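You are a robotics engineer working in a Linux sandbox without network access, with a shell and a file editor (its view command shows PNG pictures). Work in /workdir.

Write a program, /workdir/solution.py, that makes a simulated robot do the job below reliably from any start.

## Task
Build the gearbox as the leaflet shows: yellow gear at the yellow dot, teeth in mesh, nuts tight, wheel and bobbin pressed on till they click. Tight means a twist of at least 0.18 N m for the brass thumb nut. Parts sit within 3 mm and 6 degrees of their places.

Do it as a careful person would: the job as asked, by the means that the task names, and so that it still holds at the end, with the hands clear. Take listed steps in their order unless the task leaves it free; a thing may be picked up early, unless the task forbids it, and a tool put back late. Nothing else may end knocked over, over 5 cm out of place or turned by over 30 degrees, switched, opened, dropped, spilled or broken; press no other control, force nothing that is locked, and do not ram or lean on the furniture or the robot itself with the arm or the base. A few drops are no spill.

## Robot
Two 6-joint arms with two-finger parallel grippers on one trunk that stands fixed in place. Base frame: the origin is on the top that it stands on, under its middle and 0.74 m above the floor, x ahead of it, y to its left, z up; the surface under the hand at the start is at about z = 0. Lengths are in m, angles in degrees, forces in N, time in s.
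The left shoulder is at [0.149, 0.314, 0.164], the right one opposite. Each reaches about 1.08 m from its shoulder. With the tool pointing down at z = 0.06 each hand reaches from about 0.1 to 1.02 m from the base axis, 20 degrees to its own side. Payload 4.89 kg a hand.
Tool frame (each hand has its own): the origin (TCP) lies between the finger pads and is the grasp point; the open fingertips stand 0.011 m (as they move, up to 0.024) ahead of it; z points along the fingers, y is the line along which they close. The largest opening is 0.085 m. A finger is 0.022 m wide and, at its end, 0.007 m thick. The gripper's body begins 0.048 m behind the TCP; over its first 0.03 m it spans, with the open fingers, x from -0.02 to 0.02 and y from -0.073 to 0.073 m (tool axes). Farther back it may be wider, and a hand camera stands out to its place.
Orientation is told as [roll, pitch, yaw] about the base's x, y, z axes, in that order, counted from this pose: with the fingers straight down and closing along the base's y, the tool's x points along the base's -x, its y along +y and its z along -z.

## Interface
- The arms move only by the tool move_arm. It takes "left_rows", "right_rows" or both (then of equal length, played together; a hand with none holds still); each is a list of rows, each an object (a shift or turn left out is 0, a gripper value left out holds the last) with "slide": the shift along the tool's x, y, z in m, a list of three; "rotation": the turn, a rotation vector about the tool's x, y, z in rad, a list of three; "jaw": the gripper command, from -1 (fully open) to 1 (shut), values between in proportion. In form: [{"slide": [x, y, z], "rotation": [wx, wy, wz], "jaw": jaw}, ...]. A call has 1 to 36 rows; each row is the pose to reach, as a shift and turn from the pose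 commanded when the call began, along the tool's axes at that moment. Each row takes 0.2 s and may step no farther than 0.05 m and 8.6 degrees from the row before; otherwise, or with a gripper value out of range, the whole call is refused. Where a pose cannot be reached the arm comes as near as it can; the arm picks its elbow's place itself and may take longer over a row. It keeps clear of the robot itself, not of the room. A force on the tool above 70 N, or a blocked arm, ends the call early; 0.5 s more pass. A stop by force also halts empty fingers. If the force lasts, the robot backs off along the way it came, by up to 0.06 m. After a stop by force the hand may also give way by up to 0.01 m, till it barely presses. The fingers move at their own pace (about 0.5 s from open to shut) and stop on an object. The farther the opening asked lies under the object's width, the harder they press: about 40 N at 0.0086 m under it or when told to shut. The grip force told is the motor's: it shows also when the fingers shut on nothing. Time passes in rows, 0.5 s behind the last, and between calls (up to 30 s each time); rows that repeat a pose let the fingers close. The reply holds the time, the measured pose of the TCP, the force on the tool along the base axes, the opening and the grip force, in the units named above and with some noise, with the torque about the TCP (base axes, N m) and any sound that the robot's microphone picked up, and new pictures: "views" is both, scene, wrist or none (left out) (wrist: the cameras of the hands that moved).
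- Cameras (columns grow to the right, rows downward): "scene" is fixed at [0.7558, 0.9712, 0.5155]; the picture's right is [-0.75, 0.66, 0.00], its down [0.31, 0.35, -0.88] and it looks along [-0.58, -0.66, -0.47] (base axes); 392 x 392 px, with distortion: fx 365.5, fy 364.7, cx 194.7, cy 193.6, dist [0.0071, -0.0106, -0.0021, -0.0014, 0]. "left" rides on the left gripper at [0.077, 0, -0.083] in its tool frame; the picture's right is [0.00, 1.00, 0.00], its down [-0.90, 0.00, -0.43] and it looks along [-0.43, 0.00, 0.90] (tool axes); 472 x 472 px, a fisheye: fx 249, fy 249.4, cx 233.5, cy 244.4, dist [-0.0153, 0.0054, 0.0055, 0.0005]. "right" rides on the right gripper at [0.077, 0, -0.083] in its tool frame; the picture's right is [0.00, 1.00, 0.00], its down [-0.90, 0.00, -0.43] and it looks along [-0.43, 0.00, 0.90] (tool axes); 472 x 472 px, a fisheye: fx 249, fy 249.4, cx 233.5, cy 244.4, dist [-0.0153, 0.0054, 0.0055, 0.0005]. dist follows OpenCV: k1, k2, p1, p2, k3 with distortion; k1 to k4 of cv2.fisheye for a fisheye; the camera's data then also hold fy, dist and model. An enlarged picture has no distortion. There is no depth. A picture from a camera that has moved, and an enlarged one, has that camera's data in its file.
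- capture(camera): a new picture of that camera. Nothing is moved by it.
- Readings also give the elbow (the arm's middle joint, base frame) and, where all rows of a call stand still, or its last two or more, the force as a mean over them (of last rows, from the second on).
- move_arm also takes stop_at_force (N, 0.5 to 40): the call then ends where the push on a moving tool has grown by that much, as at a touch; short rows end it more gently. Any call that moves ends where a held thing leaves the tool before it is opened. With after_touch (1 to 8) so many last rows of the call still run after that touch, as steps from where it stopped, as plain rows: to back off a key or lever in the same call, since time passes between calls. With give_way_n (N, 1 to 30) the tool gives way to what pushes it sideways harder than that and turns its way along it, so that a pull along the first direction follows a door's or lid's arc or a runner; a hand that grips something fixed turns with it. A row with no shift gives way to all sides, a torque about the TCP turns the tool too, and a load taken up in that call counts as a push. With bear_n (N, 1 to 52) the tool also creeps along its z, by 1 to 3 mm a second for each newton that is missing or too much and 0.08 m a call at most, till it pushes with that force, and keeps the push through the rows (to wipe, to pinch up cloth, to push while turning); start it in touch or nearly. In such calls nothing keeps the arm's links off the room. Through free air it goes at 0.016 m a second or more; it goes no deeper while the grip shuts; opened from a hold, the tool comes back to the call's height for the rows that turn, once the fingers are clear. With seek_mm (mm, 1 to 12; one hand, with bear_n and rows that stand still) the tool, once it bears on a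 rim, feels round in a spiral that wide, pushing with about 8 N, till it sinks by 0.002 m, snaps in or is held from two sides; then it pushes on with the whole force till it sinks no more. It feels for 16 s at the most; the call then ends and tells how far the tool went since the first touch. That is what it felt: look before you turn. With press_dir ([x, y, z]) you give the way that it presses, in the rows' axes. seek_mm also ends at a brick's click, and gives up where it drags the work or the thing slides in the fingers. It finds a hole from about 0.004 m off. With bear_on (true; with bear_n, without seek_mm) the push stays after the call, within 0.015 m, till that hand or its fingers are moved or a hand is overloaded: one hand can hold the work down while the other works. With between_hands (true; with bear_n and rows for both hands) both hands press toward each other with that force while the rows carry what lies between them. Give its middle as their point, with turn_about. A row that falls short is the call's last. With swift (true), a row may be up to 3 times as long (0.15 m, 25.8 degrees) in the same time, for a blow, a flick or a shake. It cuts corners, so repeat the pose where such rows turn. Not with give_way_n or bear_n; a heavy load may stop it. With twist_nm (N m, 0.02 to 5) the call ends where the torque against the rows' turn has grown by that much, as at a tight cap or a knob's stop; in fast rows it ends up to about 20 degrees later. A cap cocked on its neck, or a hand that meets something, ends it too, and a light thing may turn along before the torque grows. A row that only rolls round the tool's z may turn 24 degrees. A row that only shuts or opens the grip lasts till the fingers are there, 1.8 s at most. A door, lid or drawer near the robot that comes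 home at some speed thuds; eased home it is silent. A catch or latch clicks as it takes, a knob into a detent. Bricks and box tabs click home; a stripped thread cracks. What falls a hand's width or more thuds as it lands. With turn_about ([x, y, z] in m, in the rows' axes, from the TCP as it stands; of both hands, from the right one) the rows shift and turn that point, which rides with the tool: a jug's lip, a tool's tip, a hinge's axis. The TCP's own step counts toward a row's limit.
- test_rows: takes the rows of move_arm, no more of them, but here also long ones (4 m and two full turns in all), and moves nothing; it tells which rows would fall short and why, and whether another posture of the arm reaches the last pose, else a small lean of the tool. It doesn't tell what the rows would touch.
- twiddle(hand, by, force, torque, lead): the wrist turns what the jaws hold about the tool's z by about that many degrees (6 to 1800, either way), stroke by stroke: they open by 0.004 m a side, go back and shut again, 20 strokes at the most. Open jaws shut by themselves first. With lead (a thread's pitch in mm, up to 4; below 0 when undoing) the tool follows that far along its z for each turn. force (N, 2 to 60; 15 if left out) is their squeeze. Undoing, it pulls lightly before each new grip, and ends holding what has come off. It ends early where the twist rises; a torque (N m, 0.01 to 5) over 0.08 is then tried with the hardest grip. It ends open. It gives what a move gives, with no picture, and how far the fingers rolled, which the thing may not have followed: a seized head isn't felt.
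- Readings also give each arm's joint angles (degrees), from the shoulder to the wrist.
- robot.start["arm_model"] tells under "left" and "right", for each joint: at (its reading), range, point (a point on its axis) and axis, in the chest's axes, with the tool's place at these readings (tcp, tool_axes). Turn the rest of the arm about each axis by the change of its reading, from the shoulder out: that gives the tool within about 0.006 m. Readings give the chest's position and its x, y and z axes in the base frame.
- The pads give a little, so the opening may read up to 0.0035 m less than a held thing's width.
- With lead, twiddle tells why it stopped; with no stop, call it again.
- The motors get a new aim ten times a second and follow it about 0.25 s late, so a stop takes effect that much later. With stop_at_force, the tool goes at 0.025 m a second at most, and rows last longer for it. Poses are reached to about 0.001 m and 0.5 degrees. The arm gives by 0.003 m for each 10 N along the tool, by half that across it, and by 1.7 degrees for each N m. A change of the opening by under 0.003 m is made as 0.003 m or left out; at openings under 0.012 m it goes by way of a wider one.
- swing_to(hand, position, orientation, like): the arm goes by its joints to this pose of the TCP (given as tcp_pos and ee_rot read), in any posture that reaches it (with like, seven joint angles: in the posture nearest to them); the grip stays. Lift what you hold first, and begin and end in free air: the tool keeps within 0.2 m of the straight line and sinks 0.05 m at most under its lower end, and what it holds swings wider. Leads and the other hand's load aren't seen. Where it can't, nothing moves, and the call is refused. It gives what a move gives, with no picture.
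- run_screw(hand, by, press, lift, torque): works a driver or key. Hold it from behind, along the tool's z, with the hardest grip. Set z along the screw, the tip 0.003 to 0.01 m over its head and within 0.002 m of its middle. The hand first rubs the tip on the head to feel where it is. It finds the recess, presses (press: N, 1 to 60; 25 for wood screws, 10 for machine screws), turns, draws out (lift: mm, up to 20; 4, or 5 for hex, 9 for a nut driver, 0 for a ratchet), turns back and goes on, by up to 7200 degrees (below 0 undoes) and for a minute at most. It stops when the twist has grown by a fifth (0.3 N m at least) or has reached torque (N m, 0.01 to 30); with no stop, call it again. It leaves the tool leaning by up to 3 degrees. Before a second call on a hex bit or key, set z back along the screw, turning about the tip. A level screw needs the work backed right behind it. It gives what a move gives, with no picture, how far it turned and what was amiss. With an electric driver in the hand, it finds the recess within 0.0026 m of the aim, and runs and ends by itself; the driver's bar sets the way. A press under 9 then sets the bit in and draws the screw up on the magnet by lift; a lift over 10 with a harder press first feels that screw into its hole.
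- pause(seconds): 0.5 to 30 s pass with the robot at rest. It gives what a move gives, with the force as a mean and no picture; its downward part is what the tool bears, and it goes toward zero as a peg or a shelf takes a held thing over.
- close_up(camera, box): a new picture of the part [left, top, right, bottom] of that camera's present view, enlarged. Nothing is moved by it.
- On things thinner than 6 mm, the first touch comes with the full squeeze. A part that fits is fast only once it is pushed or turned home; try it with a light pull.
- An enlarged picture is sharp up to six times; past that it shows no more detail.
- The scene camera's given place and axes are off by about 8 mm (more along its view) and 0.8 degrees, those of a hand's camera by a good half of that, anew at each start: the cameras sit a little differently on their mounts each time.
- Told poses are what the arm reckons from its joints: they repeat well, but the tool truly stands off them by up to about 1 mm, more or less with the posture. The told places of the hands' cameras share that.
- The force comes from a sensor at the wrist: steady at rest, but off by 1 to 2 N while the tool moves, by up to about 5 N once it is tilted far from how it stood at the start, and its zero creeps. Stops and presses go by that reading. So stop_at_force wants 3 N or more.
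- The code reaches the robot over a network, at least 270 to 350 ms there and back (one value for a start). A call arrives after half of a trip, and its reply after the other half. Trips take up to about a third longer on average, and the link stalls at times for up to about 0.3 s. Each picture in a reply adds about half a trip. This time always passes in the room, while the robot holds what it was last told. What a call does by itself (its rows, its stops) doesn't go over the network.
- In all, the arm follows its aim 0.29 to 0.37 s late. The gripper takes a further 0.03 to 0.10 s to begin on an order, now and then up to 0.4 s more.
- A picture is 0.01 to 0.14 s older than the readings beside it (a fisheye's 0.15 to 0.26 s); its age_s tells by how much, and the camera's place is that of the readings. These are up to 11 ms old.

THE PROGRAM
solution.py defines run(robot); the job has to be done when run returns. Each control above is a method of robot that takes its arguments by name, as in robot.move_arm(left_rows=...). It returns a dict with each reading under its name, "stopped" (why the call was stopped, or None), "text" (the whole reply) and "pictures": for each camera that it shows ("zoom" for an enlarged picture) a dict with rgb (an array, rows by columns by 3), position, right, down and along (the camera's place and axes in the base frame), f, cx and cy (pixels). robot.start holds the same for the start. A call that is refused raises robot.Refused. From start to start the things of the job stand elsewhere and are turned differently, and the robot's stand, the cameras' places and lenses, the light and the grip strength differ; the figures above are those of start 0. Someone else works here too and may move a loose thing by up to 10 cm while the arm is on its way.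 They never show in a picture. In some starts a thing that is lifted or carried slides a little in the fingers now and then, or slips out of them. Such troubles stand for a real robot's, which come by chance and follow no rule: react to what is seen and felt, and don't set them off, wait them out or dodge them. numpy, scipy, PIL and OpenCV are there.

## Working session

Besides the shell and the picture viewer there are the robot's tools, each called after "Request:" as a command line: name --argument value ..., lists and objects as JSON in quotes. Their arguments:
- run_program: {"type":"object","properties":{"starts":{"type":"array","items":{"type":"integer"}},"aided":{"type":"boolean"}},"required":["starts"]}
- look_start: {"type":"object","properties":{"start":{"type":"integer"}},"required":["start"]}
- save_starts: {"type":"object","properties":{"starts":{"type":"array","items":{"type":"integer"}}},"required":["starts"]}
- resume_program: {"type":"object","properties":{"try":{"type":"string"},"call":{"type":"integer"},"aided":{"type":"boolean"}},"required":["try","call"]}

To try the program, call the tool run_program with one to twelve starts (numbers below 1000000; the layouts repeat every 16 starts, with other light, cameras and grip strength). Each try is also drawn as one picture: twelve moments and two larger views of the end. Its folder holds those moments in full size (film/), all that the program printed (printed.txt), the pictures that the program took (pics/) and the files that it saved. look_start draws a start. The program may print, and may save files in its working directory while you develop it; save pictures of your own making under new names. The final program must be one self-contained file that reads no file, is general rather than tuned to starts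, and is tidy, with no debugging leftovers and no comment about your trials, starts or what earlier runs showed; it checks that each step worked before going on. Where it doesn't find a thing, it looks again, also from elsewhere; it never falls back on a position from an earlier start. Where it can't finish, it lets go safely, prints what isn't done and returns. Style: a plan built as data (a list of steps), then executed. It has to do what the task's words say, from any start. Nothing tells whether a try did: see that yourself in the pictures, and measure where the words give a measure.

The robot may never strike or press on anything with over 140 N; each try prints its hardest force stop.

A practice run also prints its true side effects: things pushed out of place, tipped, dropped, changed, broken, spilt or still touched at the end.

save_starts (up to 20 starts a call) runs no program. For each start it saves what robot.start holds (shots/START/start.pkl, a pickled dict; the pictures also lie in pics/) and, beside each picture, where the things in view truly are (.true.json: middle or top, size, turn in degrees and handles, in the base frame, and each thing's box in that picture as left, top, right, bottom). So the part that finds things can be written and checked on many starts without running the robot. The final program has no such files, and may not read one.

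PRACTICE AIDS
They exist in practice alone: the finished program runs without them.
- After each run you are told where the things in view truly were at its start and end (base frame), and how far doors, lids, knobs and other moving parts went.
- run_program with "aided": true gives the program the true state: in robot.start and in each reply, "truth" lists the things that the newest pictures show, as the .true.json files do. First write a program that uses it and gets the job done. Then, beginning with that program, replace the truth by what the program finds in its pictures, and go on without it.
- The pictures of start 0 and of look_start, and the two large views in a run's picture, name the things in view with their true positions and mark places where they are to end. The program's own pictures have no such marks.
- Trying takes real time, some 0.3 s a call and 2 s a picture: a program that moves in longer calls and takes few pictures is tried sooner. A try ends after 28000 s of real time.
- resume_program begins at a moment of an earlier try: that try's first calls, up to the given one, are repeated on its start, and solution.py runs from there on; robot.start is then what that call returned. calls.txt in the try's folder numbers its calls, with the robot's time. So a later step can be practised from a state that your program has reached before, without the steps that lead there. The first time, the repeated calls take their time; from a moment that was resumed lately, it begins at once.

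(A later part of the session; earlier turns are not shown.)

View /workdir/pics/a.png

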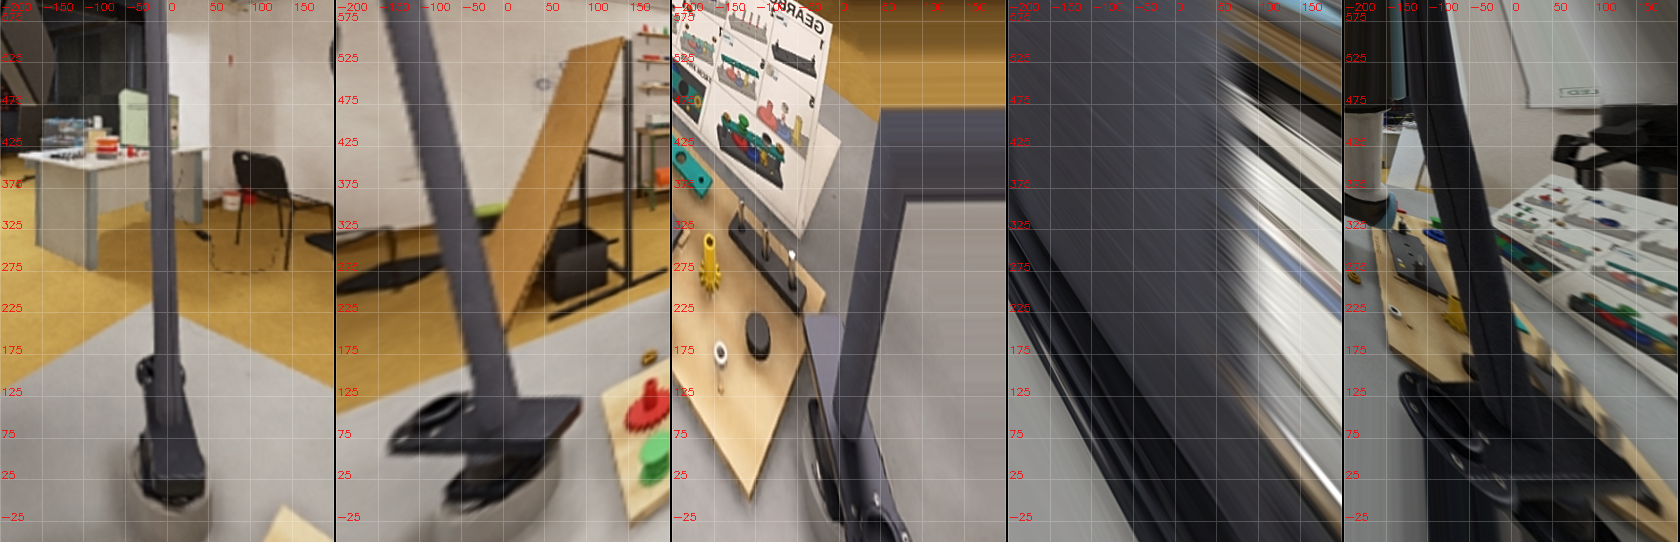

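```bash
cd /workdir && ls -la . src dev runs && cat src/a_geometry.py
```

```text
.:
total 44
drwxr-xr-x  8 agent agent 4096 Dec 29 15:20 .
drwxr-xr-x 22 root  root  4096 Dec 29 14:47 ..
drwxr-xr-x  2 agent agent 4096 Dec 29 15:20 dev
-rw-r--r--  1 agent agent 1081 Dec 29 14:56 lay.py
-rw-r--r--  1 agent agent  722 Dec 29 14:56 montage.py
drwxr-xr-x  2 agent agent 4096 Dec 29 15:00 pics
drwxr-xr-x  8 agent agent 4096 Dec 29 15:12 runs
drwxr-xr-x 17 agent agent 4096 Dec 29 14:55 shots
-rw-r--r--  1 agent agent 3934 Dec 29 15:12 solution.py
drwxr-xr-x  2 agent agent 4096 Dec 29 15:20 src
drwxr-xr-x  3 agent agent 4096 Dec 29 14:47 start0

dev:
total 76
drwxr-xr-x 2 agent agent 4096 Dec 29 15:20 .
drwxr-xr-x 8 agent agent 4096 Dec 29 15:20 ..
-rw-r--r-- 1 agent agent 2411 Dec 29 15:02 base0.py
-rw-r--r-- 1 agent agent 1429 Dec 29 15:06 cal1.py
-rw-r--r-- 1 agent agent 1891 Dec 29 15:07 cal2.py
-rw-r--r-- 1 agent agent 1133 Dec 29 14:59 e1.py
-rw-r--r-- 1 agent agent 1744 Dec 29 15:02 e2.py
-rw-r--r-- 1 agent agent 1520 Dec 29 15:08 e3.py
-rw-r--r-- 1 agent agent 1742 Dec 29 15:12 e4.py
-rw-r--r-- 1 agent agent  926 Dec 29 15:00 kin.py
-rw-r--r-- 1 agent agent 2192 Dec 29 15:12 kin2.py
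-rw-r--r-- 1 agent agent  272 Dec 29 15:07 m13.npy
-rw-r--r-- 1 agent agent 1268 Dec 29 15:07 m3.py
-rw-r--r-- 1 agent agent  955 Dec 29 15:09 m4.py
-rw-r--r-- 1 agent agent  532 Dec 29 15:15 m5.py
-rw-r--r-- 1 agent agent 1679 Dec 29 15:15 m6.py
-rw-r--r-- 1 agent agent  671 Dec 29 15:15 m7.py
-rw-r--r-- 1 agent agent 3587 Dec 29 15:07 meas.py
-rw-r--r-- 1 agent agent 2498 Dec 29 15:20 t1.py

runs:
total 32
drwxr-xr-x 8 agent agent 4096 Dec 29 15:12 .
drwxr-xr-x 8 agent agent 4096 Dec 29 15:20 ..
drwxr-xr-x 4 agent agent 4096 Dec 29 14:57 002_start8
drwxr-xr-x 3 agent agent 4096 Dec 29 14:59 003_start13
drwxr-xr-x 4 agent agent 4096 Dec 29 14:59 004_start13
drwxr-xr-x 4 agent agent 4096 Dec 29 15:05 005_start13
drwxr-xr-x 4 agent agent 4096 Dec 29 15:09 006_start13
drwxr-xr-x 4 agent agent 4096 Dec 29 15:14 007_start13

src:
total 40
drwxr-xr-x 2 agent agent  4096 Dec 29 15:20 .
drwxr-xr-x 8 agent agent  4096 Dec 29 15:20 ..
-rw-r--r-- 1 agent agent  6990 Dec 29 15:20 a_geometry.py
-rw-r--r-- 1 agent agent  6005 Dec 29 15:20 b_kit.py
-rw-r--r-- 1 agent agent 12596 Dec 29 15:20 c_vision.py
"""Builds the gearbox kit as its leaflet shows.

The job is the list PLAN; class Job carries it out with the arm that stands nearest to the kit.
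Parts are found in the hand camera's pictures by their colours and measured by fitting their
outlines. Lengths are in mm, angles in degrees, forces in N; poses are 4 x 4 matrices.
"""
import itertools
import re
from collections import namedtuple

import cv2
import numpy as np
from scipy.spatial.transform import Rotation


class Trouble(Exception):
    """Something did not go as planned; the message says what."""


# ------------------------------------------------------------------------------------ geometry

UP = np.array([0.0, 0.0, 1.0])
FINGERS_DOWN = np.diag([-1.0, 1.0, -1.0])


def turn(axes, degrees):
    return Rotation.from_euler(axes, degrees, degrees=True).as_matrix()


def pose(position=(0, 0, 0), rotation=np.eye(3)):
    position, rotation = np.asarray(position, float), np.asarray(rotation)
    frame = np.zeros(np.broadcast_shapes(position.shape[:-1], rotation.shape[:-2]) + (4, 4))
    frame[..., :3, :3], frame[..., :3, 3], frame[..., 3, 3] = rotation, position, 1
    return frame


def nudge(six):
    """The pose made of a shift and a rotation vector."""
    return pose(six[:3], Rotation.from_rotvec(six[3:], degrees=True).as_matrix())


def inverse(frame):
    return np.linalg.inv(frame)


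def carry(frame, points):
    """Points given in a frame, as the frame's parent sees them."""
    return np.asarray(points, float) @ frame[:3, :3].T + frame[:3, 3]


def raised(frame, height):
    return pose(height * UP) @ frame


def backed(tool, distance):
    return tool @ pose(-distance * UP)


def facing(yaw, pitch=0.0):
    """The tool's axes, fingers down; a positive pitch lifts the side with the camera."""
    return turn('z', yaw) @ FINGERS_DOWN @ turn('y', pitch)


def dot(a, b):
    return (a * b).sum(-1)


def length(vector):
    return np.linalg.norm(vector, axis=-1)


def unit(vector):
    return vector / np.maximum(length(vector), 1e-9)[..., None]


def wrap(degrees):
    return (degrees + 180) % 360 - 180


def heading(vector):
    return np.degrees(np.arctan2(vector[..., 1], vector[..., 0]))


def compass(degrees):
    angle = np.radians(degrees)
    return np.stack([np.cos(angle), np.sin(angle), 0 * angle], -1)


def between(a, b):
    return np.degrees(np.arccos(np.clip(dot(unit(a), unit(b)), -1, 1)))


def tilt_of(frame):
    return between(frame[..., :3, 2], UP)


def apart(a, b):
    """How far two poses lie apart: (distance, angle)."""
    cosine = (dot(a[..., :3, :3], b[..., :3, :3]).sum(-1) - 1) / 2
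    return length(a[..., :3, 3] - b[..., :3, 3]), np.degrees(np.arccos(np.clip(cosine, -1, 1)))


def grid(xs, ys, z=0.0):
    x, y = np.meshgrid(xs, ys)
    return np.stack([x, y, np.full(x.shape, float(z))], -1)


# -------------------------------------------------------------------------------------- shapes

def circle(radius):
    count = int(np.clip(4 * radius, 16, 48))
    return radius * compass(np.arange(count) * 360 / count)[:, :2]


def oblong(half_x, half_y):
    return np.array([[half_x, half_y], [-half_x, half_y], [-half_x, -half_y], [half_x, -half_y]], float)


def toothed(count, flank):
    """A gear's outline; flank lists (radius, half width) of a tooth from its root to its tip."""
    tooth = np.array([(r, -w) for r, w in flank] + list(flank[::-1]))
    return np.vstack([tooth @ turn('z', 360 * k / count)[:2, :2].T for k in range(count)])


def rim(corners, z, at=(0, 0)):
    """Points along a level polygon, and its direction at each of them."""
    points, ways = [], []
    for a, b in zip(corners, np.roll(corners, -1, 0)):
        count = int(np.ceil(length(b - a) / 3))
        points += [[*(at + a + (b - a) * (k + 0.5) / count), z] for k in range(count)]
        ways += [[*unit(b - a), 0]] * count
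    return np.array(points), np.array(ways)


class Prism:
    """An upright prism whose outline runs anticlockwise round the point `at`."""

    def __init__(self, corners, low, high, at=(0, 0)):
        self.corners = corners[np.argsort(heading(corners))]
        self.low, self.high, self.at = low, high, np.array(at, float)
        self.radius = length(corners).max()
        self.angles = heading(self.corners)
        self.normals = unit(np.roll(self.corners, -1, 0) - self.corners)[:, ::-1] * [1, -1]
        self.offsets = dot(self.normals, self.corners)
        self.box = np.array([[*(self.at + corners.min(0)), low], [*(self.at + corners.max(0)), high]])
        self.vertices = np.vstack([np.c_[self.corners + self.at, np.full(len(corners), z)] for z in (low, high)])

    def flanks(self, eye):
        """Points on the upright lines where the side turns away from the eye."""
        seen = self.normals @ (eye[:2] - self.at) > self.offsets
        corners = self.corners[seen != np.roll(seen, 1)] + self.at
        count = int((self.high - self.low) / 2.5)
        heights = self.low + (np.arange(count) + 0.5) * (self.high - self.low) / max(count, 1)
        return np.c_[np.repeat(corners, count, 0), np.tile(heights, len(corners))]

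    def hides(self, points, eye):
        """Which points the prism hides from the eye."""
        way = unit(eye - points) + 1e-9
        crossings = (self.box[:, None] + [[[0.1]], [[-0.1]]] - points) / way
        enter = np.maximum(crossings.min(0).max(1), 1.2)
        leave = np.minimum(crossings.max(0).min(1), length(eye - points))
        hidden = enter < leave
        steps = enter[hidden, None] + (leave - enter)[hidden, None] * np.linspace(0.02, 0.98, 9)
        probes = points[hidden, None, :2] + steps[..., None] * way[hidden, None, :2] - self.at
        side = np.searchsorted(self.angles, heading(probes)) - 1
        hidden[hidden] = (dot(probes, self.normals[side]) < self.offsets[side] - 0.1).any(1)
        return hidden


class Shape:
    """A body made of prisms, with round marks (x, z, radius[, y]) such as the mouths of holes."""

    def __init__(self, prisms, marks=()):
        self.prisms = prisms
        rims = [rim(p.corners, z, p.at) for p in prisms for z in (p.low, p.high)]
        rims += [rim(circle(radius), z, np.array([x, sum(y)])) for x, z, radius, *y in marks]
        self.points, self.ways = (np.vstack(column) for column in zip(*rims))
        self.vertices = np.vstack([p.vertices for p in prisms])

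    def hides(self, points, eye):
        return np.any([prism.hides(points, eye) for prism in self.prisms], 0)

    def edges(self, eye):
        """The edges that the eye sees: points on them, and their directions there."""
        flanks = np.vstack([prism.flanks(eye) for prism in self.prisms])
        points = np.vstack([self.points, flanks])
        ways = np.vstack([self.ways, np.tile(UP, (len(flanks), 1))])
        seen = ~self.hides(points, eye) & (length(np.cross(ways, unit(eye - points))) > 0.25)
        return points[seen], ways[seen]


def drum(radius, low, high, at=(0, 0)):
    return Prism(circle(radius), low, high, at)
```

```bash
cd /workdir && cat src/b_kit.py
```

```text
# ------------------------------------------------------------------------------------- the kit

BOARD_HALF = (310, 110)
BOARD_TOP = 14
PLATE_TOP = 30
BASE_ON_BOARD = (0, -35)
RACK_ON_BOARD = (-230, 70)
BAR_ON_BOARD = (0, 70)

# The gearbox's frame: the origin lies in the middle of the plate's top, the yellow dot toward -x.
INPUT, MIDDLE, OUTPUT = -52.5, -7.5, 37.5
STUDS = (-100, 100)
DOT = (-78, -25.9)
BASE = Shape([Prism(oblong(114, 38), -16, 0)] + [drum(9, 0, 38.5, (x, 0)) for x in STUDS]
             + [drum(3, 38.5, 59.5, (x, 0)) for x in STUDS],
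             [(x, -0.5, 5.15) for x in (INPUT, MIDDLE, OUTPUT)] + [(DOT[0], 0, 5.05, DOT[1])])

BIG_WHEEL = toothed(20, [(26.2, 2.3), (29.5, 2.1), (32.3, 1.0)])
PINION = toothed(10, [(11.3, 2.0), (14.5, 2.3), (17.4, 0.8)])

# A part's frame has its origin in the middle of the foot and z along the axis. `band` is where the
# fingers may take it (width, lowest and highest point), `tips` is the height of the fingertips in
# the grip that fits it, and `rights` is the lean from which it drops back onto its foot by itself.
Kind = namedtuple('Kind', 'name colour shape radius height band tips rights teeth', defaults=[0])

AXLE = Kind('steel axle', 'steel', Shape([drum(5, 0.7, 59.3)]), 5, 60, (10, 34, 60), 38, 0)
SPACER = Kind('white spacer', 'white', Shape([drum(9, 0.3, 11.7)], [(0, 11.3, 5.2), (0, 0.7, 5.2)]),
              9, 12, (18, 0, 12), 2.5, 25)
BLUE = Kind('blue double gear', 'blue',
            Shape([Prism(BIG_WHEEL, 0.5, 9.5), Prism(PINION, 9.5, 23), drum(8.5, 23, 25.5)],
                  [(0, 25.2, 5.2), (0, 0.8, 5.2)]), 32.5, 26, (34, 11, 24), 12.5, 15, 10)
RED = Kind('large red gear', 'red',
           Shape([Prism(BIG_WHEEL, 0.5, 9.5), drum(9, 9.5, 46.2)], [(0, 46.2, 5.2), (0, 0.8, 5.2)]),
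           32.5, 47, (18, 23, 47), 25, 15, 20)
YELLOW = Kind('small yellow gear', 'yellow',
              Shape([Prism(PINION, 0.5, 9.5), drum(9, 9.5, 58.3)], [(0, 58.2, 5.2), (0, 0.8, 5.2)]),
              17.5, 59, (18, 33, 59), 35, 8, 10)
BAR = Kind('teal bridge bar', 'teal',
           Shape([Prism(oblong(114, 16), 0, 8)],
                 [(x, 7.2, radius) for x, radius in
                  ((STUDS[0], 3.6), (INPUT, 9.5), (MIDDLE, 5.4), (OUTPUT, 9.5), (STUDS[1], 3.6))]),
           16, 8, (32, 0, 8), -3, 10)
NUT = Kind('brass thumb nut', 'brass',
           Shape([drum(7.5, 0.5, 5), drum(13.1, 5.5, 15.3)], [(0, 15.3, 3.3), (0, 0.7, 3.3)]),
           13, 16, (26, 5, 16), 4, 10)
WHEEL = Kind('black hand wheel', 'black', Shape([drum(17.1, 0.3, 17.2)], [(0, 0.8, 9.2)]),
             17, 18, (34, 0, 18), 3, 25)
BOBBIN = Kind('green bobbin', 'green',
              Shape([drum(19, 0.3, 2.6), drum(13, 2.6, 27.4), drum(19, 27.4, 29.6)], [(0, 0.8, 9.2)]),
              19, 30, (38, 0, 30), 1, 20)
KINDS = (AXLE, SPACER, BLUE, RED, YELLOW, BAR, NUT, WHEEL, BOBBIN)

# One step fits one part at x in the gearbox's frame. Its foot first meets the gearbox at the height
# `mouth` and ends at `seat`; `way` names the method of Job that takes it from the one to the other.
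Step = namedtuple('Step', 'label kind x mouth seat way')

PLAN = [
    Step('axle at the yellow dot', AXLE, INPUT, 0, -12, 'slide_on'),
    Step('middle axle', AXLE, MIDDLE, 0, -12, 'slide_on'),
    Step('far axle', AXLE, OUTPUT, 0, -12, 'slide_on'),
    Step('spacer on the far axle', SPACER, OUTPUT, 48, 0, 'slide_on'),
    Step('blue gear on the middle axle', BLUE, MIDDLE, 48, 0, 'slide_on'),
    Step('red gear in mesh on the far axle', RED, OUTPUT, 48, 12, 'slide_on'),
    Step('yellow gear in mesh at the yellow dot', YELLOW, INPUT, 48, 0, 'slide_on'),
    Step('spacer on the blue gear', SPACER, MIDDLE, 48, 26, 'slide_on'),
    Step('bridge bar on the posts', BAR, 0, 60, 39, 'slide_on'),
    Step('nut tight at the yellow dot', NUT, STUDS[0], 60, 47, 'screw_on'),
    Step('far nut tight', NUT, STUDS[1], 60, 47, 'screw_on'),
    Step('bobbin clicked onto the red gear', BOBBIN, OUTPUT, 59, 49, 'press_on'),
    Step('hand wheel clicked onto the yellow gear', WHEEL, INPUT, 59, 49, 'press_on'),
]

# A part of some kind at a pose.
Thing = namedtuple('Thing', 'kind pose')


def middle_of(thing):
    return carry(thing.pose, thing.kind.height / 2 * UP)


def resting(kind, rotation, place):
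    """The pose of a part so turned, with its middle over `place` and its lowest point at that height."""
    position = place - rotation[:, 2] * kind.height / 2
    position[2] = place[2] - (kind.shape.vertices @ rotation[2]).min() + 0.4
    return pose(position, rotation)


# ------------------------------------------------------------------------------------ the hand

def tip_reach(gap):
    """How far the fingertips stand ahead of the TCP at an opening."""
    return np.interp(gap, [0, 17, 30, 42.5, 55, 68.4, 85], [24, 24.2, 23.6, 22.1, 20, 16.7, 10.8])


def hand_shape(gap):
    """What the hand's camera sees of the hand, in the tool's frame."""
    tip = tip_reach(gap)
    prisms = [Prism(oblong(21, 40), -80, -46)]
    for side in (-1, 1):
        prisms.append(Prism(oblong(12.5, 7.5), tip - 40, tip + 1.5, (0, side * (gap / 2 + 7))))
        prisms.append(Prism(oblong(21, 36), -80, tip - 36, (0, side * (gap / 2 + 28))))
    return Shape(prisms)


def hand_balls(gap):
    """The hand as balls (x, y, z, radius) in the tool's frame, with a margin on all but the fingers."""
    tip, half = tip_reach(gap), gap / 2
    balls = [(0, 0, -115, 43), (0, 0, -150, 43), (0, 0, -195, 46), (80, 0, -93, 28), (55, 0, -108, 14)]
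    for side in (-1, 1):
        for back, thick in ((0, 7), (7, 13.5), (19, 13.5), (31, 13.5)):
            balls += [(x, side * (half + y), tip - back, 0) for x in (-11, 0, 11) for y in (0, thick)]
        balls += [(x, side * (half + y), tip - 48, 14) for x in (-5, 5) for y in (4, 19)]
        balls += [(0, side * (half / 2 + 39), tip / 2 - 60, 18), (0, side * 60, -72, 18),
                  (0, side * 15, -68, 24), (-57, side * 15, -78, 5), (-57, side * 15, -122, 5)]
    return np.array(balls, float)
```

```bash
cd /workdir && cat src/c_vision.py
```

```text
# -------------------------------------------------------------------------------------- vision

class Camera:
    """What is learnt of a hand's camera: how it sits on its mount, and its colour cast."""

    def __init__(self):
        self.mount = np.eye(4)
        self.gains = np.ones(3, np.float32)


class View:
    """A picture of a hand's camera, taken with the tool at `tool` and opened to `gap`."""

    def __init__(self, picture, camera, tool, gap):
        axes = np.column_stack([picture['right'], picture['down'], picture['along']])
        self.told = pose(1000 * np.asarray(picture['position']), Rotation.from_matrix(axes).as_matrix())
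        self.camera, self.tool, self.gap = camera, tool, gap
        self.rgb = picture['rgb'].astype(np.float32)
        self.focal = np.array([picture['f'], picture.get('fy', picture['f'])])
        self.centre = np.array([picture['cx'], picture['cy']])
        self.fisheye = picture['dist'] if picture.get('model') == 'fisheye' else None
        self.hand = hand_shape(gap)
        self.slope_maps = {}

    @property
    def frame(self):
        return self.told @ self.camera.mount

    @property
    def eye(self):
        return self.frame[:3, 3]

    def project(self, points, frame=None):
        local = carry(inverse(self.frame if frame is None else frame), points)
        if self.fisheye is None:
            return self.centre + self.focal * local[..., :2] / np.maximum(local[..., 2:], 1)
        angle = np.arctan2(length(local[..., :2]), local[..., 2])
        bent = angle * (1 + sum(k * angle ** (2 * i + 2) for i, k in enumerate(self.fisheye)))
        return self.centre + self.focal * unit(local[..., :2]) * bent[..., None]

    def scale(self, point):
        """Pixels to the mm at a point."""
        return self.focal[0] / (length(point - self.eye) if self.fisheye is not None
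                                else max(dot(point - self.eye, self.frame[:3, 2]), 1))

    def sees(self, points, others=()):
        """Which points lie in the picture, hidden neither by the hand nor by the other things."""
        pixels = self.project(points)
        seen = ((pixels > 3) & (pixels < np.array(self.rgb.shape[1::-1]) - 4)).all(1)
        seen &= between(points - self.eye, self.frame[:3, 2]) < 56
        for shape, frame in [(self.hand, self.tool)] + [(other.kind.shape, other.pose) for other in others]:
            seen[seen] = ~shape.hides(carry(inverse(frame), points[seen]), carry(inverse(frame), self.eye))
        return seen

    def colours(self, points):
        """The colours at a 2-d array of points, freed from the camera's cast."""
        return sample(self.rgb, self.project(points)) * self.camera.gains

    def slopes(self, blur):
        """The colour steps toward the right and downward, at a blur in pixels."""
        blur = max(1.0, round(2 * blur) / 2)
        if blur not in self.slope_maps:
            smooth = cv2.GaussianBlur(self.rgb, (0, 0), blur) * (2.5 * np.hypot(blur, 1) / 8)
            self.slope_maps[blur] = [cv2.Sobel(smooth, cv2.CV_32F, *order) for order in ((1, 0), (0, 1))]
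        return self.slope_maps[blur]

    def edges(self, shape, frame, others=()):
        """A shape's edges in this picture: its points, their pixels and the normals there."""
        points, ways = shape.edges(carry(inverse(frame), self.eye))
        seen = self.sees(carry(frame, points), others)
        points, ways = points[seen], ways[seen]
        pixels = self.project(carry(frame, points))
        return points, pixels, unit(self.project(carry(frame, points + 0.2 * ways)) - pixels)[:, ::-1] * [1, -1]


def sample(image, pixels):
    pixels = pixels.astype(np.float32)
    return cv2.remap(image, pixels[..., 0], pixels[..., 1], cv2.INTER_LINEAR, borderMode=cv2.BORDER_REPLICATE)


def firmness(step):
    """How surely a colour step of this size is an edge, from 0 to 1."""
    return step ** 2 / (step ** 2 + 14.0 ** 2)


Match = namedtuple('Match', 'view points pixels normals weights scale')


def match_edges(view, shape, frame, reach, others=()):
    """For each point on the shape's edges, the best edge in the picture within `reach` mm across it."""
    points, pixels, normals = view.edges(shape, frame, others)
    scale = view.scale(frame[:3, 3])
    if not len(points):
        return Match(view, points, pixels, normals, np.zeros(0), scale)
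    offsets = np.linspace(-1, 1, 25) * max(reach * scale, 2)
    probes = pixels[:, None] + offsets[None, :, None] * normals[:, None]
    right, down = (sample(slope, probes) for slope in view.slopes(reach * scale / 6))
    across = length(right * normals[:, None, :1] + down * normals[:, None, 1:])
    along = length(right * normals[:, None, 1:] - down * normals[:, None, :1])
    peaks = (across[:, 1:-1] > across[:, :-2]) & (across[:, 1:-1] >= across[:, 2:])
    merit = peaks * np.maximum(across - along, 0)[:, 1:-1]
    best = (np.sqrt(merit) * (1 - 0.6 * (offsets[1:-1] / offsets[-1]) ** 2)).argmax(1)
    rows = np.arange(len(points))
    before, peak, after = (across[rows, best + k] for k in range(3))
    fine = np.clip(0.5 * (before - after) / np.minimum(before - 2 * peak + after, -1e-6), -1, 1)
    shift = offsets[best + 1] + fine * (offsets[1] - offsets[0])
    return Match(view, points, pixels + shift[:, None] * normals, normals, firmness(merit[rows, best]), scale)


def misfits(match, frame, mount=None):
    """How far, in mm, the shape at this pose lies beside the matched edges."""
    camera = match.view.frame if mount is None else match.view.told @ mount
    return dot(match.view.project(carry(frame, match.points), camera) - match.pixels, match.normals) / match.scale


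def settle(errors, values, weights, spread):
    """Robust least squares: the values that make errors(values) small, each held near 0 to about 1."""
    weights = weights * min(1.0, 60 / max(weights.sum(), 1)) / 0.25 ** 2
    for _ in range(4):
        now = errors(values)
        slopes = np.column_stack([errors(values + 1e-3 * row) - now for row in np.eye(len(values))]) / 1e-3
        weighted = slopes.T * weights / (1 + (now / spread) ** 2)
        values = values - np.linalg.solve(weighted @ slopes + np.eye(len(values)), weighted @ now + values)
    return values


Fit = namedtuple('Fit', 'pose support')


def fit_pose(views, shape, guess, slack, reaches=(2.5, 1.6, 1.0, 0.7), others=(), pivot=0.0):
    """Fits a shape's edges to the pictures. `slack` tells how far it may shift along and turn about
    its own axes from the guess, about the height `pivot`. Support is the share of edges found."""
    slack = np.array(slack, float)
    free = np.flatnonzero(slack)

    def placed(values):
        six = np.zeros(6)
        six[free] = values * slack[free]
        return guess @ pose(pivot * UP) @ nudge(six) @ pose(-pivot * UP)

    def errors(values):
        frame = placed(values)
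        return np.concatenate([misfits(match, frame) for match in matches])

    found = np.zeros(len(free))
    for reach in reaches:
        matches = [match_edges(view, shape, placed(found), reach, others) for view in views]
        weights = np.concatenate([match.weights for match in matches])
        if len(weights) < 12:
            return Fit(guess, 0.0)
        found = settle(errors, found, weights, reach / 3)
    return Fit(placed(found), float(np.mean(weights * np.exp(-(errors(found) / 0.5) ** 2))))


def search_poses(views, shape, guesses, shifts, grain, others=()):
    """Tries each guessed pose at each shift, `grain` mm apart, and gives the fits, the best first."""
    middle = guesses[0][:3, 3]
    ways = compass(np.arange(12) * 15.0)[:, :2].astype(np.float32)
    scores = np.zeros((len(guesses), len(shifts)))
    for view in views:
        scale = view.scale(middle)
        right, down = view.slopes(grain * scale / 4)
        steps = np.array([length(right * x + down * y) for x, y in ways])
        size = 2 * int(grain * scale / 3) + 1
        maps = np.array([cv2.dilate(layer, np.ones((size, size), np.uint8))
                         for layer in firmness(np.maximum(steps - 1.5 * np.roll(steps, 6, 0), 0) / 2)])
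        maps[:, [0, -1]] = maps[:, :, [0, -1]] = 0
        moves = view.project(middle + shifts) - view.project(middle)
        for row, guess in zip(scores, guesses):
            _, pixels, normals = view.edges(shape, guess, others)
            u, v = np.clip(np.rint(pixels + moves[:, None]).astype(int), 0, len(maps[0]) - 1).T
            row += maps[np.rint(heading(normals) / 15).astype(int)[:, None] % 12, v, u].sum(0) / (len(u) + 10)
    fits = [Fit(pose(shifts[row.argmax()]) @ guess, row.max() / len(views)) for row, guess in zip(scores, guesses)]
    return sorted(fits, key=lambda fit: -fit.support)


def level_shifts(extent, step):
    line = np.arange(-extent, extent + step / 2, step)
    shifts = grid(line, line).reshape(-1, 3)
    return shifts[length(shifts) <= extent + step / 2]


def ramp(value, low, high):
    return np.clip((value - low) / (high - low), 0, 1)


def likeness(rgb, colour):
    """How much each pixel looks like a part of this colour, from 0 to 1."""
    r, g, b = np.moveaxis(rgb + 6, -1, 0)
    if colour == 'red':
        return ramp(r / np.maximum(g, b), 1.6, 2.0)
    if colour == 'blue':
        return ramp(b / r, 1.5, 1.9) * ramp(b / g, 1.2, 1.4)
    if colour == 'green':
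        return ramp(g / np.maximum(r, b), 1.2, 1.35)
    if colour == 'teal':
        return ramp(np.minimum(g, b) / r, 1.3, 1.7) * ramp(g / b, 0.8, 0.9) * ramp(b / g, 0.75, 0.85)
    if colour in ('yellow', 'brass'):
        return ramp(g / b, 1.7, 2.2) * ramp(g / r, 0.45, 0.55) * ramp(r / g, 0.9, 1.0)
    return ramp(np.minimum(np.minimum(r, g), b) / np.maximum(np.maximum(r, g), b), 0.72, 0.84)


def find_board(views):
    """The kit board's pose, and how well its pattern of wood, grey and teal fits there."""
    cell = 5.0
    points = grid(np.arange(-150, 950, cell), np.arange(-950, 950, cell), 20)
    total, count = np.zeros((2,) + points.shape[:2], np.float32)
    for view in views:
        seen = view.sees(points.reshape(-1, 3)).reshape(count.shape)
        weight = seen / length(points - view.eye) ** 6
        r, _, b = np.moveaxis(view.colours(points) + 6, -1, 0)
        total += weight * np.clip((r - b) / (r + b), -0.2, 0.28) * 1e16
        count += weight * 1e16
    seen = (count > 0).astype(np.float32)
    warmth = total / np.maximum(count, 1e-9)
    line = np.arange(-76, 77) * cell
    best = Fit(np.eye(4), 0.0)
    for yaw in np.arange(0, 360, 2.5):
        local = (grid(line, line) @ turn('z', yaw))[..., :2]

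        def patch(centre, half):
            return (np.abs(local - centre) < half).all(-1).astype(np.float32)

        def summed(image, kernel):
            return cv2.filter2D(image, -1, kernel, borderType=cv2.BORDER_CONSTANT)

        window = patch((0, 0), np.add(BOARD_HALF, 35))
        pattern = (patch((0, 0), BOARD_HALF) - patch(BASE_ON_BOARD, (114, 38))
                   - patch(RACK_ON_BOARD, (60, 14)) - 1.5 * patch(BAR_ON_BOARD, (114, 16)))
        n = summed(seen, window) + 1
        sum_p, sum_w = summed(seen, pattern), summed(warmth, window)
        spread = (summed(seen, pattern ** 2) - sum_p ** 2 / n) * (summed(warmth ** 2, window) - sum_w ** 2 / n)
        score = (summed(warmth, pattern) - sum_p * sum_w / n) / np.sqrt(np.maximum(spread, 1) * window.sum() / n)
        at = np.unravel_index(score.argmax(), score.shape)
        if score[at] > best.support:
            best = Fit(pose(points[at] * [1, 1, 0], turn('z', yaw)), float(score[at]))
    return best


def calibrate(views, poses):
    """Corrects the camera's mount so that the poses at which the views show the base become one."""
    camera = views[0].camera
    slack = np.array([5, 5, 5, 0.6, 0.6, 0.6, 30, 30, 0.7, 0, 0, 5])
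    guess = pose([*poses[0][:2, 3], PLATE_TOP], turn('z', heading(poses[0][:3, 0])))

    def errors(values):
        mount, base = nudge((values * slack)[:6]), guess @ nudge((values * slack)[6:])
        return np.concatenate([misfits(match, base, mount) for match in matches])

    found = np.zeros(12)
    for reach, spread in ((1.0, 10), (1.0, 1), (1.0, 0.4), (0.7, 0.3)):
        matches = [match_edges(view, BASE, frame, reach) for view, frame in zip(views, poses)]
        weights = np.concatenate([match.weights for match in matches])
        found = settle(errors, found, weights, spread)
        camera.mount = nudge((found * slack)[:6])
        poses = [guess @ nudge((found * slack)[6:])] * len(views)
    return Fit(poses[0], float(np.mean(weights * np.exp(-(errors(found) / 0.5) ** 2))))
```

```bash
cd /workdir && cat dev/t1.py dev/kin2.py dev/base0.py; cat solution.py | head -80
```

```text
import sys,time,pickle,json
src=''.join(open(f'/workdir/src/{f}.py').read() for f in('a_geometry','b_kit','c_vision'));exec(src)
np.set_printoptions(suppress=True,linewidth=200,precision=2)
def rd(r,side): return pose(np.array(r[side+'_tcp_pos'])*1000,turn('xyz',r[side+'_ee_rot'])@FINGERS_DOWN)
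def draw(view,shape,T,others=(),im=None,col=(255,0,255)):
    im=np.ascontiguousarray(view.rgb[:,:,::-1].astype('u1')) if im is None else im
    P,uv,n=view.edges(shape,T,others)
    for (u,v),(a,b) in zip(uv,n): cv2.line(im,(int((u-b*1.2)*16),int((v+a*1.2)*16)),(int((u+b*1.2)*16),int((v-a*1.2)*16)),col,1,cv2.LINE_AA,4)
    return im
if __name__=='__main__':
    for s in (0,2,8,13,14):
        d=pickle.load(open(f'shots/{s}/start.pkl','rb'));t=time.time()
        f=find_board([View(d['pictures'][c],Camera(),rd(d,c),85) for c in('left','right')]);print(s,f.pose[:3,3],heading(f.pose[:3,0]),round(f.support,2),round(time.time()-t,1))
    L=pickle.load(open('runs/005_start13/log.pkl','rb'));cam=Camera()
    V=[View(L[i][2]['zoom'],cam,rd(L[i][1],'left'),85) for i in(2,4,20,12,18)]
    g=pose([286,294,30],turn('z',-133));poses=[]
    for v in V:
        t=time.time()
        f=search_poses([v],BASE,[g@pose(rotation=turn('z',a+b)) for a in(-3,-1.5,0,1.5,3) for b in(0,180)],level_shifts(18,1.5),3)
        r=fit_pose([v],BASE,f[0].pose,(5,5,5,0,0,2),(3,2,1.2,.8));poses.append(r.pose)
        print([round(a.support,2) for a in f[:4]],heading(f[0].pose[:3,0]),r.pose[:3,3],heading(r.pose[:3,0]),r.support,time.time()-t)
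    r=calibrate(V,poses);print(r.pose[:3,3],heading(r.pose[:3,0]),r.support,cam.mount[:3,3],Rotation.from_matrix(cam.mount[:3,:3]).as_rotvec(degrees=True))
    from montage import montage
    ims=[draw(v,BASE,r.pose) for v in V[:2]]
    W=r.pose@pose([0,35,-30])
    for kind,idx,xyz in((YELLOW,(22,23),(-175,-5,14)),(NUT,(28,29),(-187,-82,14)),(BAR,(35,36),(0,70,26)),(BLUE,(38,39),(169,100,14)),(SPACER,(40,41),(-310,-147,0))):
        vs=[View(L[i][2]['zoom'],cam,rd(L[i][1],'left'),85) for i in idx];t=time.time()
        f=search_poses(vs,kind.shape,[W@pose(xyz,turn('z',a)) for a in(np.arange(0,36,3) if kind.teeth else [0])],level_shifts(8,1),1.5)
        r=fit_pose(vs,kind.shape,f[0].pose,(3,3,3,5,5,5 if kind.teeth or kind is BAR else 0));print(kind.name,round(f[0].support,2),carry(inverse(W),r.pose[:3,3]),tilt_of(r.pose).round(2),round(r.support,2),round(time.time()-t,1))
        ims+=[draw(v,kind.shape,r.pose) for v in vs]
    montage(ims,'pics/a.png',4,472)
import numpy as np, cv2, pickle, time, re
from scipy.spatial.transform import Rotation
UP=np.array([0,0,1.])
DOWN=np.diag([-1.,1,-1])
def turn(axis,deg): return Rotation.from_euler(axis,deg,degrees=True).as_matrix()
def pose(R,p):
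    R=np.asarray(R);p=np.asarray(p,float)
    T=np.zeros(np.broadcast_shapes(R.shape[:-2],p.shape[:-1])+(4,4));T[...,:3,:3]=R;T[...,:3,3]=p;T[...,3,3]=1;return T
def facing(yaw,pitch=0.): return turn('z',yaw)@DOWN@turn('y',pitch)
def unit(v): return v/np.maximum(np.linalg.norm(v,axis=-1,keepdims=True),1e-9)
def dot(a,b): return (a*b).sum(-1)
def wrap(a): return (a+180)%360-180
def links(T,foot,s):
    z=T[...,:3,2];W=T[...,:3,3]-242*z;d=W-foot;rho=np.hypot(d[...,0],d[...,1])
    phi=np.arctan2(d[...,1],d[...,0])+s*np.arcsin(np.clip(134/rho,0,1))
    er=np.stack([np.cos(phi),np.sin(phi),0*phi],-1);et=np.cross(UP,er)
    u=unit(np.cross(z,et));W2=W-100*u
    r=dot(W2-foot,er);h=W2[...,2]-foot[2];D=np.hypot(r,h)
    bend=np.degrees(np.arccos(np.clip((D**2-425**2-392**2)/(2*425*392),-1,1)))
    el=np.arctan2(h,r)+np.arccos(np.clip((D**2+425**2-392**2)/(2*425*D),-1,1))
    E=foot+425*(np.cos(el)[...,None]*er+np.sin(el)[...,None]*UP)
    roll=np.degrees(np.arctan2(-dot(T[...,:3,1],u),-dot(T[...,:3,0],u)))
    q6=np.degrees(np.arccos(dot(z,et)*-s))
    q5=np.degrees(np.arctan2(u[...,2],dot(u,er)))+90-np.degrees(el)+bend
    side=-s*et
    return dict(phi=np.degrees(phi),lean=90-np.degrees(el),bend=bend,q5=q5,q6=q6,roll=roll,S=foot+0*er,S2=foot+138*side,E=E+138*side,E2=E+7*side,W1=W2-127*side,W2=W2,W=W,side=side,rho=rho)
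def read(r,side): return pose(turn('xyz',r[side+'_ee_rot'])@DOWN,np.array(r[side+'_tcp_pos'])*1000)
def rows(T0,Ts):
    out=[]
    for T in Ts:
        D=np.linalg.inv(T0)@T;out.append(dict(slide=list(D[:3,3]/1000),rotation=list(Rotation.from_matrix(D[:3,:3]).as_rotvec())))
    return out
def polar(foot,a,b,n):
    # a,b: (az,rho,z,yaw,pitch) of the wrist
    out=[]
    for t in np.linspace(0,1,n+1)[1:]:
        az,rho,z,yaw,pitch=np.array(a)*(1-t)+np.array(b)*t
        R=facing(yaw,pitch);out.append(pose(R,np.array([foot[0]+rho*np.cos(np.radians(az)),foot[1]+rho*np.sin(np.radians(az)),z])+242*R[:,2]))
    return out
import numpy as np, cv2, pickle, time
from scipy.spatial.transform import Rotation as Rot
R0=np.diag([-1.,1,-1])
def rpy2R(r): return Rot.from_euler('xyz',r,degrees=True).as_matrix()@R0
def R2rpy(R): return Rot.from_matrix(R@R0).as_euler('xyz',degrees=True)
def down(yaw,pitch=0): return rpy2R([0,0,yaw])@Rot.from_euler('y',pitch,degrees=True).as_matrix()
class Arm:
    def __init__(s,robot,side):
        s.robot=robot;s.side=side;s.r=robot.start
    def pose(s): return np.array(s.r[s.side+'_tcp_pos']),rpy2R(s.r[s.side+'_ee_rot'])
    def rows(s,p,R,step=.04,astep=8,jaw=None,hold=1):
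        p0,Ra=s.pose();d=Ra.T@(np.array(p)-p0);w=Rot.from_matrix(Ra.T@R).as_rotvec()
        n=max(1,int(np.ceil(max(np.linalg.norm(d)/step,np.degrees(np.linalg.norm(w))/astep))))
        rows=[dict(slide=list(d*min(i,n)/n),rotation=list(w*min(i,n)/n)) for i in range(1,n+1+hold)]
        if jaw is not None:
            for r in rows:r['jaw']=jaw
        return rows
    def call(s,rows,**k):
        s.r=s.robot.move_arm(**{s.side+'_rows':rows},**k);return s.r
    def go(s,p,R,step=.04,jaw=None,**k):
        r=s.call(s.rows(p,R,step,jaw=jaw),**k)
        q,Q=s.pose()
        print('go',s.side,np.round(p,4),'err mm',np.round((q-p)*1000,1),'deg',np.round(np.degrees(Rot.from_matrix(Q.T@R).as_rotvec()),2),r['stopped'],r[s.side+'_joint angles'],r['time'])
        return r
def project(c,P):
    P=np.atleast_2d(P)-c['position'];x=P@c['right'];y=P@c['down'];z=P@c['along']
    if c.get('model')=='fisheye':
        r=np.hypot(x,y);t=np.arctan2(r,z);k=c['dist'];td=t*(1+k[0]*t**2+k[1]*t**4+k[2]*t**6+k[3]*t**8)
        s=td/np.maximum(r,1e-9)
        return np.c_[c['cx']+c['f']*x*s,c['cy']+c['fy']*y*s]
    return np.c_[c['cx']+c['f']*x/z,c['cy']+c.get('fy',c['f'])*y/z]
def zoom(robot,side,cam,P,half):
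    u,v=project(cam,P)[0]
    u=np.clip(u,half,471-half);v=np.clip(v,half,471-half)
    return robot.close_up(camera=side,box=[int(u-half),int(v-half),int(u+half),int(v+half)])
CAMP=np.array([.077,0,-.083]);CAMA=np.array([-.43,0,.903])
def look_pose(P,dist,yaw,pitch=0):
    R=down(yaw,pitch);return np.array(P)-R@(CAMP+dist*CAMA),R
def zoomc(robot,side,half):
    return robot.close_up(camera=side,box=[234-half,244-half,234+half,244+half])
def frame(o,deg):
    a=np.radians(deg);Rb=np.array([[np.cos(a),-np.sin(a),0],[np.sin(a),np.cos(a),0],[0,0,1]])
    return lambda x,y,z:np.array(o)+Rb@np.array([x,y,z])/1000
import numpy as np, cv2, pickle, time, re
from scipy.spatial.transform import Rotation
UP=np.array([0,0,1.])
DOWN=np.diag([-1.,1,-1])
def turn(axis,deg): return Rotation.from_euler(axis,deg,degrees=True).as_matrix()
def pose(R,p):
    R=np.asarray(R);p=np.asarray(p,float)
    T=np.zeros(np.broadcast_shapes(R.shape[:-2],p.shape[:-1])+(4,4));T[...,:3,:3]=R;T[...,:3,3]=p;T[...,3,3]=1;return T
def facing(yaw,pitch=0.): return turn('z',yaw)@DOWN@turn('y',pitch)
def unit(v): return v/np.maximum(np.linalg.norm(v,axis=-1,keepdims=True),1e-9)
def dot(a,b): return (a*b).sum(-1)
def wrap(a): return (a+180)%360-180
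def links(T,foot,s):
    z=T[...,:3,2];W=T[...,:3,3]-242*z;d=W-foot;rho=np.hypot(d[...,0],d[...,1])
    phi=np.arctan2(d[...,1],d[...,0])+s*np.arcsin(np.clip(134/rho,0,1))
    er=np.stack([np.cos(phi),np.sin(phi),0*phi],-1);et=np.cross(UP,er)
    u=unit(np.cross(z,et));W2=W-100*u
    r=dot(W2-foot,er);h=W2[...,2]-foot[2];D=np.hypot(r,h)
    bend=np.degrees(np.arccos(np.clip((D**2-425**2-392**2)/(2*425*392),-1,1)))
    el=np.arctan2(h,r)+np.arccos(np.clip((D**2+425**2-392**2)/(2*425*D),-1,1))
    E=foot+425*(np.cos(el)[...,None]*er+np.sin(el)[...,None]*UP)
    roll=np.degrees(np.arctan2(-dot(T[...,:3,1],u),-dot(T[...,:3,0],u)))
    q6=np.degrees(np.arccos(dot(z,et)*-s))
    q5=np.degrees(np.arctan2(u[...,2],dot(u,er)))+90-np.degrees(el)+bend
    side=-s*et
    return dict(phi=np.degrees(phi),lean=90-np.degrees(el),bend=bend,q5=q5,q6=q6,roll=roll,S=foot+0*er,S2=foot+138*side,E=E+138*side,E2=E+7*side,W1=W2-127*side,W2=W2,W=W,side=side,rho=rho)
def read(r,side): return pose(turn('xyz',r[side+'_ee_rot'])@DOWN,np.array(r[side+'_tcp_pos'])*1000)
def rows(T0,Ts):
    out=[]
    for T in Ts:
        D=np.linalg.inv(T0)@T;out.append(dict(slide=list(D[:3,3]/1000),rotation=list(Rotation.from_matrix(D[:3,:3]).as_rotvec())))
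    return out
def polar(foot,a,b,n):
    # a,b: (az,rho,z,yaw,pitch) of the wrist
    out=[]
    for t in np.linspace(0,1,n+1)[1:]:
        az,rho,z,yaw,pitch=np.array(a)*(1-t)+np.array(b)*t
        R=facing(yaw,pitch);out.append(pose(R,np.array([foot[0]+rho*np.cos(np.radians(az)),foot[1]+rho*np.sin(np.radians(az)),z])+242*R[:,2]))
    return out
def run(robot):
    rng=np.random.default_rng(0);log=[]
    FT=dict(left=np.array([60,420,164.]),right=np.array([60,-420,164.]))
    def go(side,r,T,jaw=-1):
        T0=read(r,side);D=np.linalg.inv(T0)@T;w=Rotation.from_matrix(D[:3,:3]).as_rotvec();n=int(max(np.linalg.norm(D[:3,3])/40,np.degrees(np.linalg.norm(w))/8))+1
        return robot.move_arm(**{side+'_rows':[dict(slide=list(D[:3,3]/1000*min(i/n,1)),rotation=list(w*min(i/n,1)),jaw=jaw) for i in range(1,n+3)]})
    r=robot.start
    # the right camera looks at the left hand
    r=go('left',r,pose(facing(0),[450,430,400]))
    r=go('right',r,pose(facing(90,-64.5),[450,130,400]))
    pics=[]
    for yaw,jaw in((0,-1),(90,-1),(90,.3)):
        r=go('left',r,pose(facing(yaw),[450,430,400]),jaw)
        pics.append((r,robot.close_up(camera='right',box=[104,114,364,374])['pictures']['zoom']))
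    pickle.dump(pics,open('hand.pkl','wb'))
    r=go('left',r,pose(facing(0),[450,430,400]))
    r=go('right',r,pose(facing(0),[400,-550,350]))
    for side,s,n in(('left',1,420),('right',-1,80)):
        foot=FT[side];a=(0,420,450,0,0)
        r=go(side,r,polar(foot,a,a,1)[0],.3);T0=read(r,side)
        for i in range(n):
            pitch=rng.uniform(-45,75) if i%3 else 0;az=s*rng.uniform(-100,20)
            b=(az,rng.uniform(150,330) if i%5 else rng.uniform(250,600),242*np.cos(np.radians(pitch))+rng.uniform(20,160),np.clip(az+s*25+rng.uniform(-175,175),-175,175),pitch)
            Ts=polar(foot,a,b,30)
            try: t=robot.test_rows(**{side+'_rows':rows(T0,Ts)})['text']
            except robot.Refused as e: t='REFUSED '+str(e)
            log.append((side,np.array(Ts),t))
        r=go(side,r,pose(facing(0),[400,550*s,350]))
    pickle.dump(log,open('log.pkl','wb'))
```

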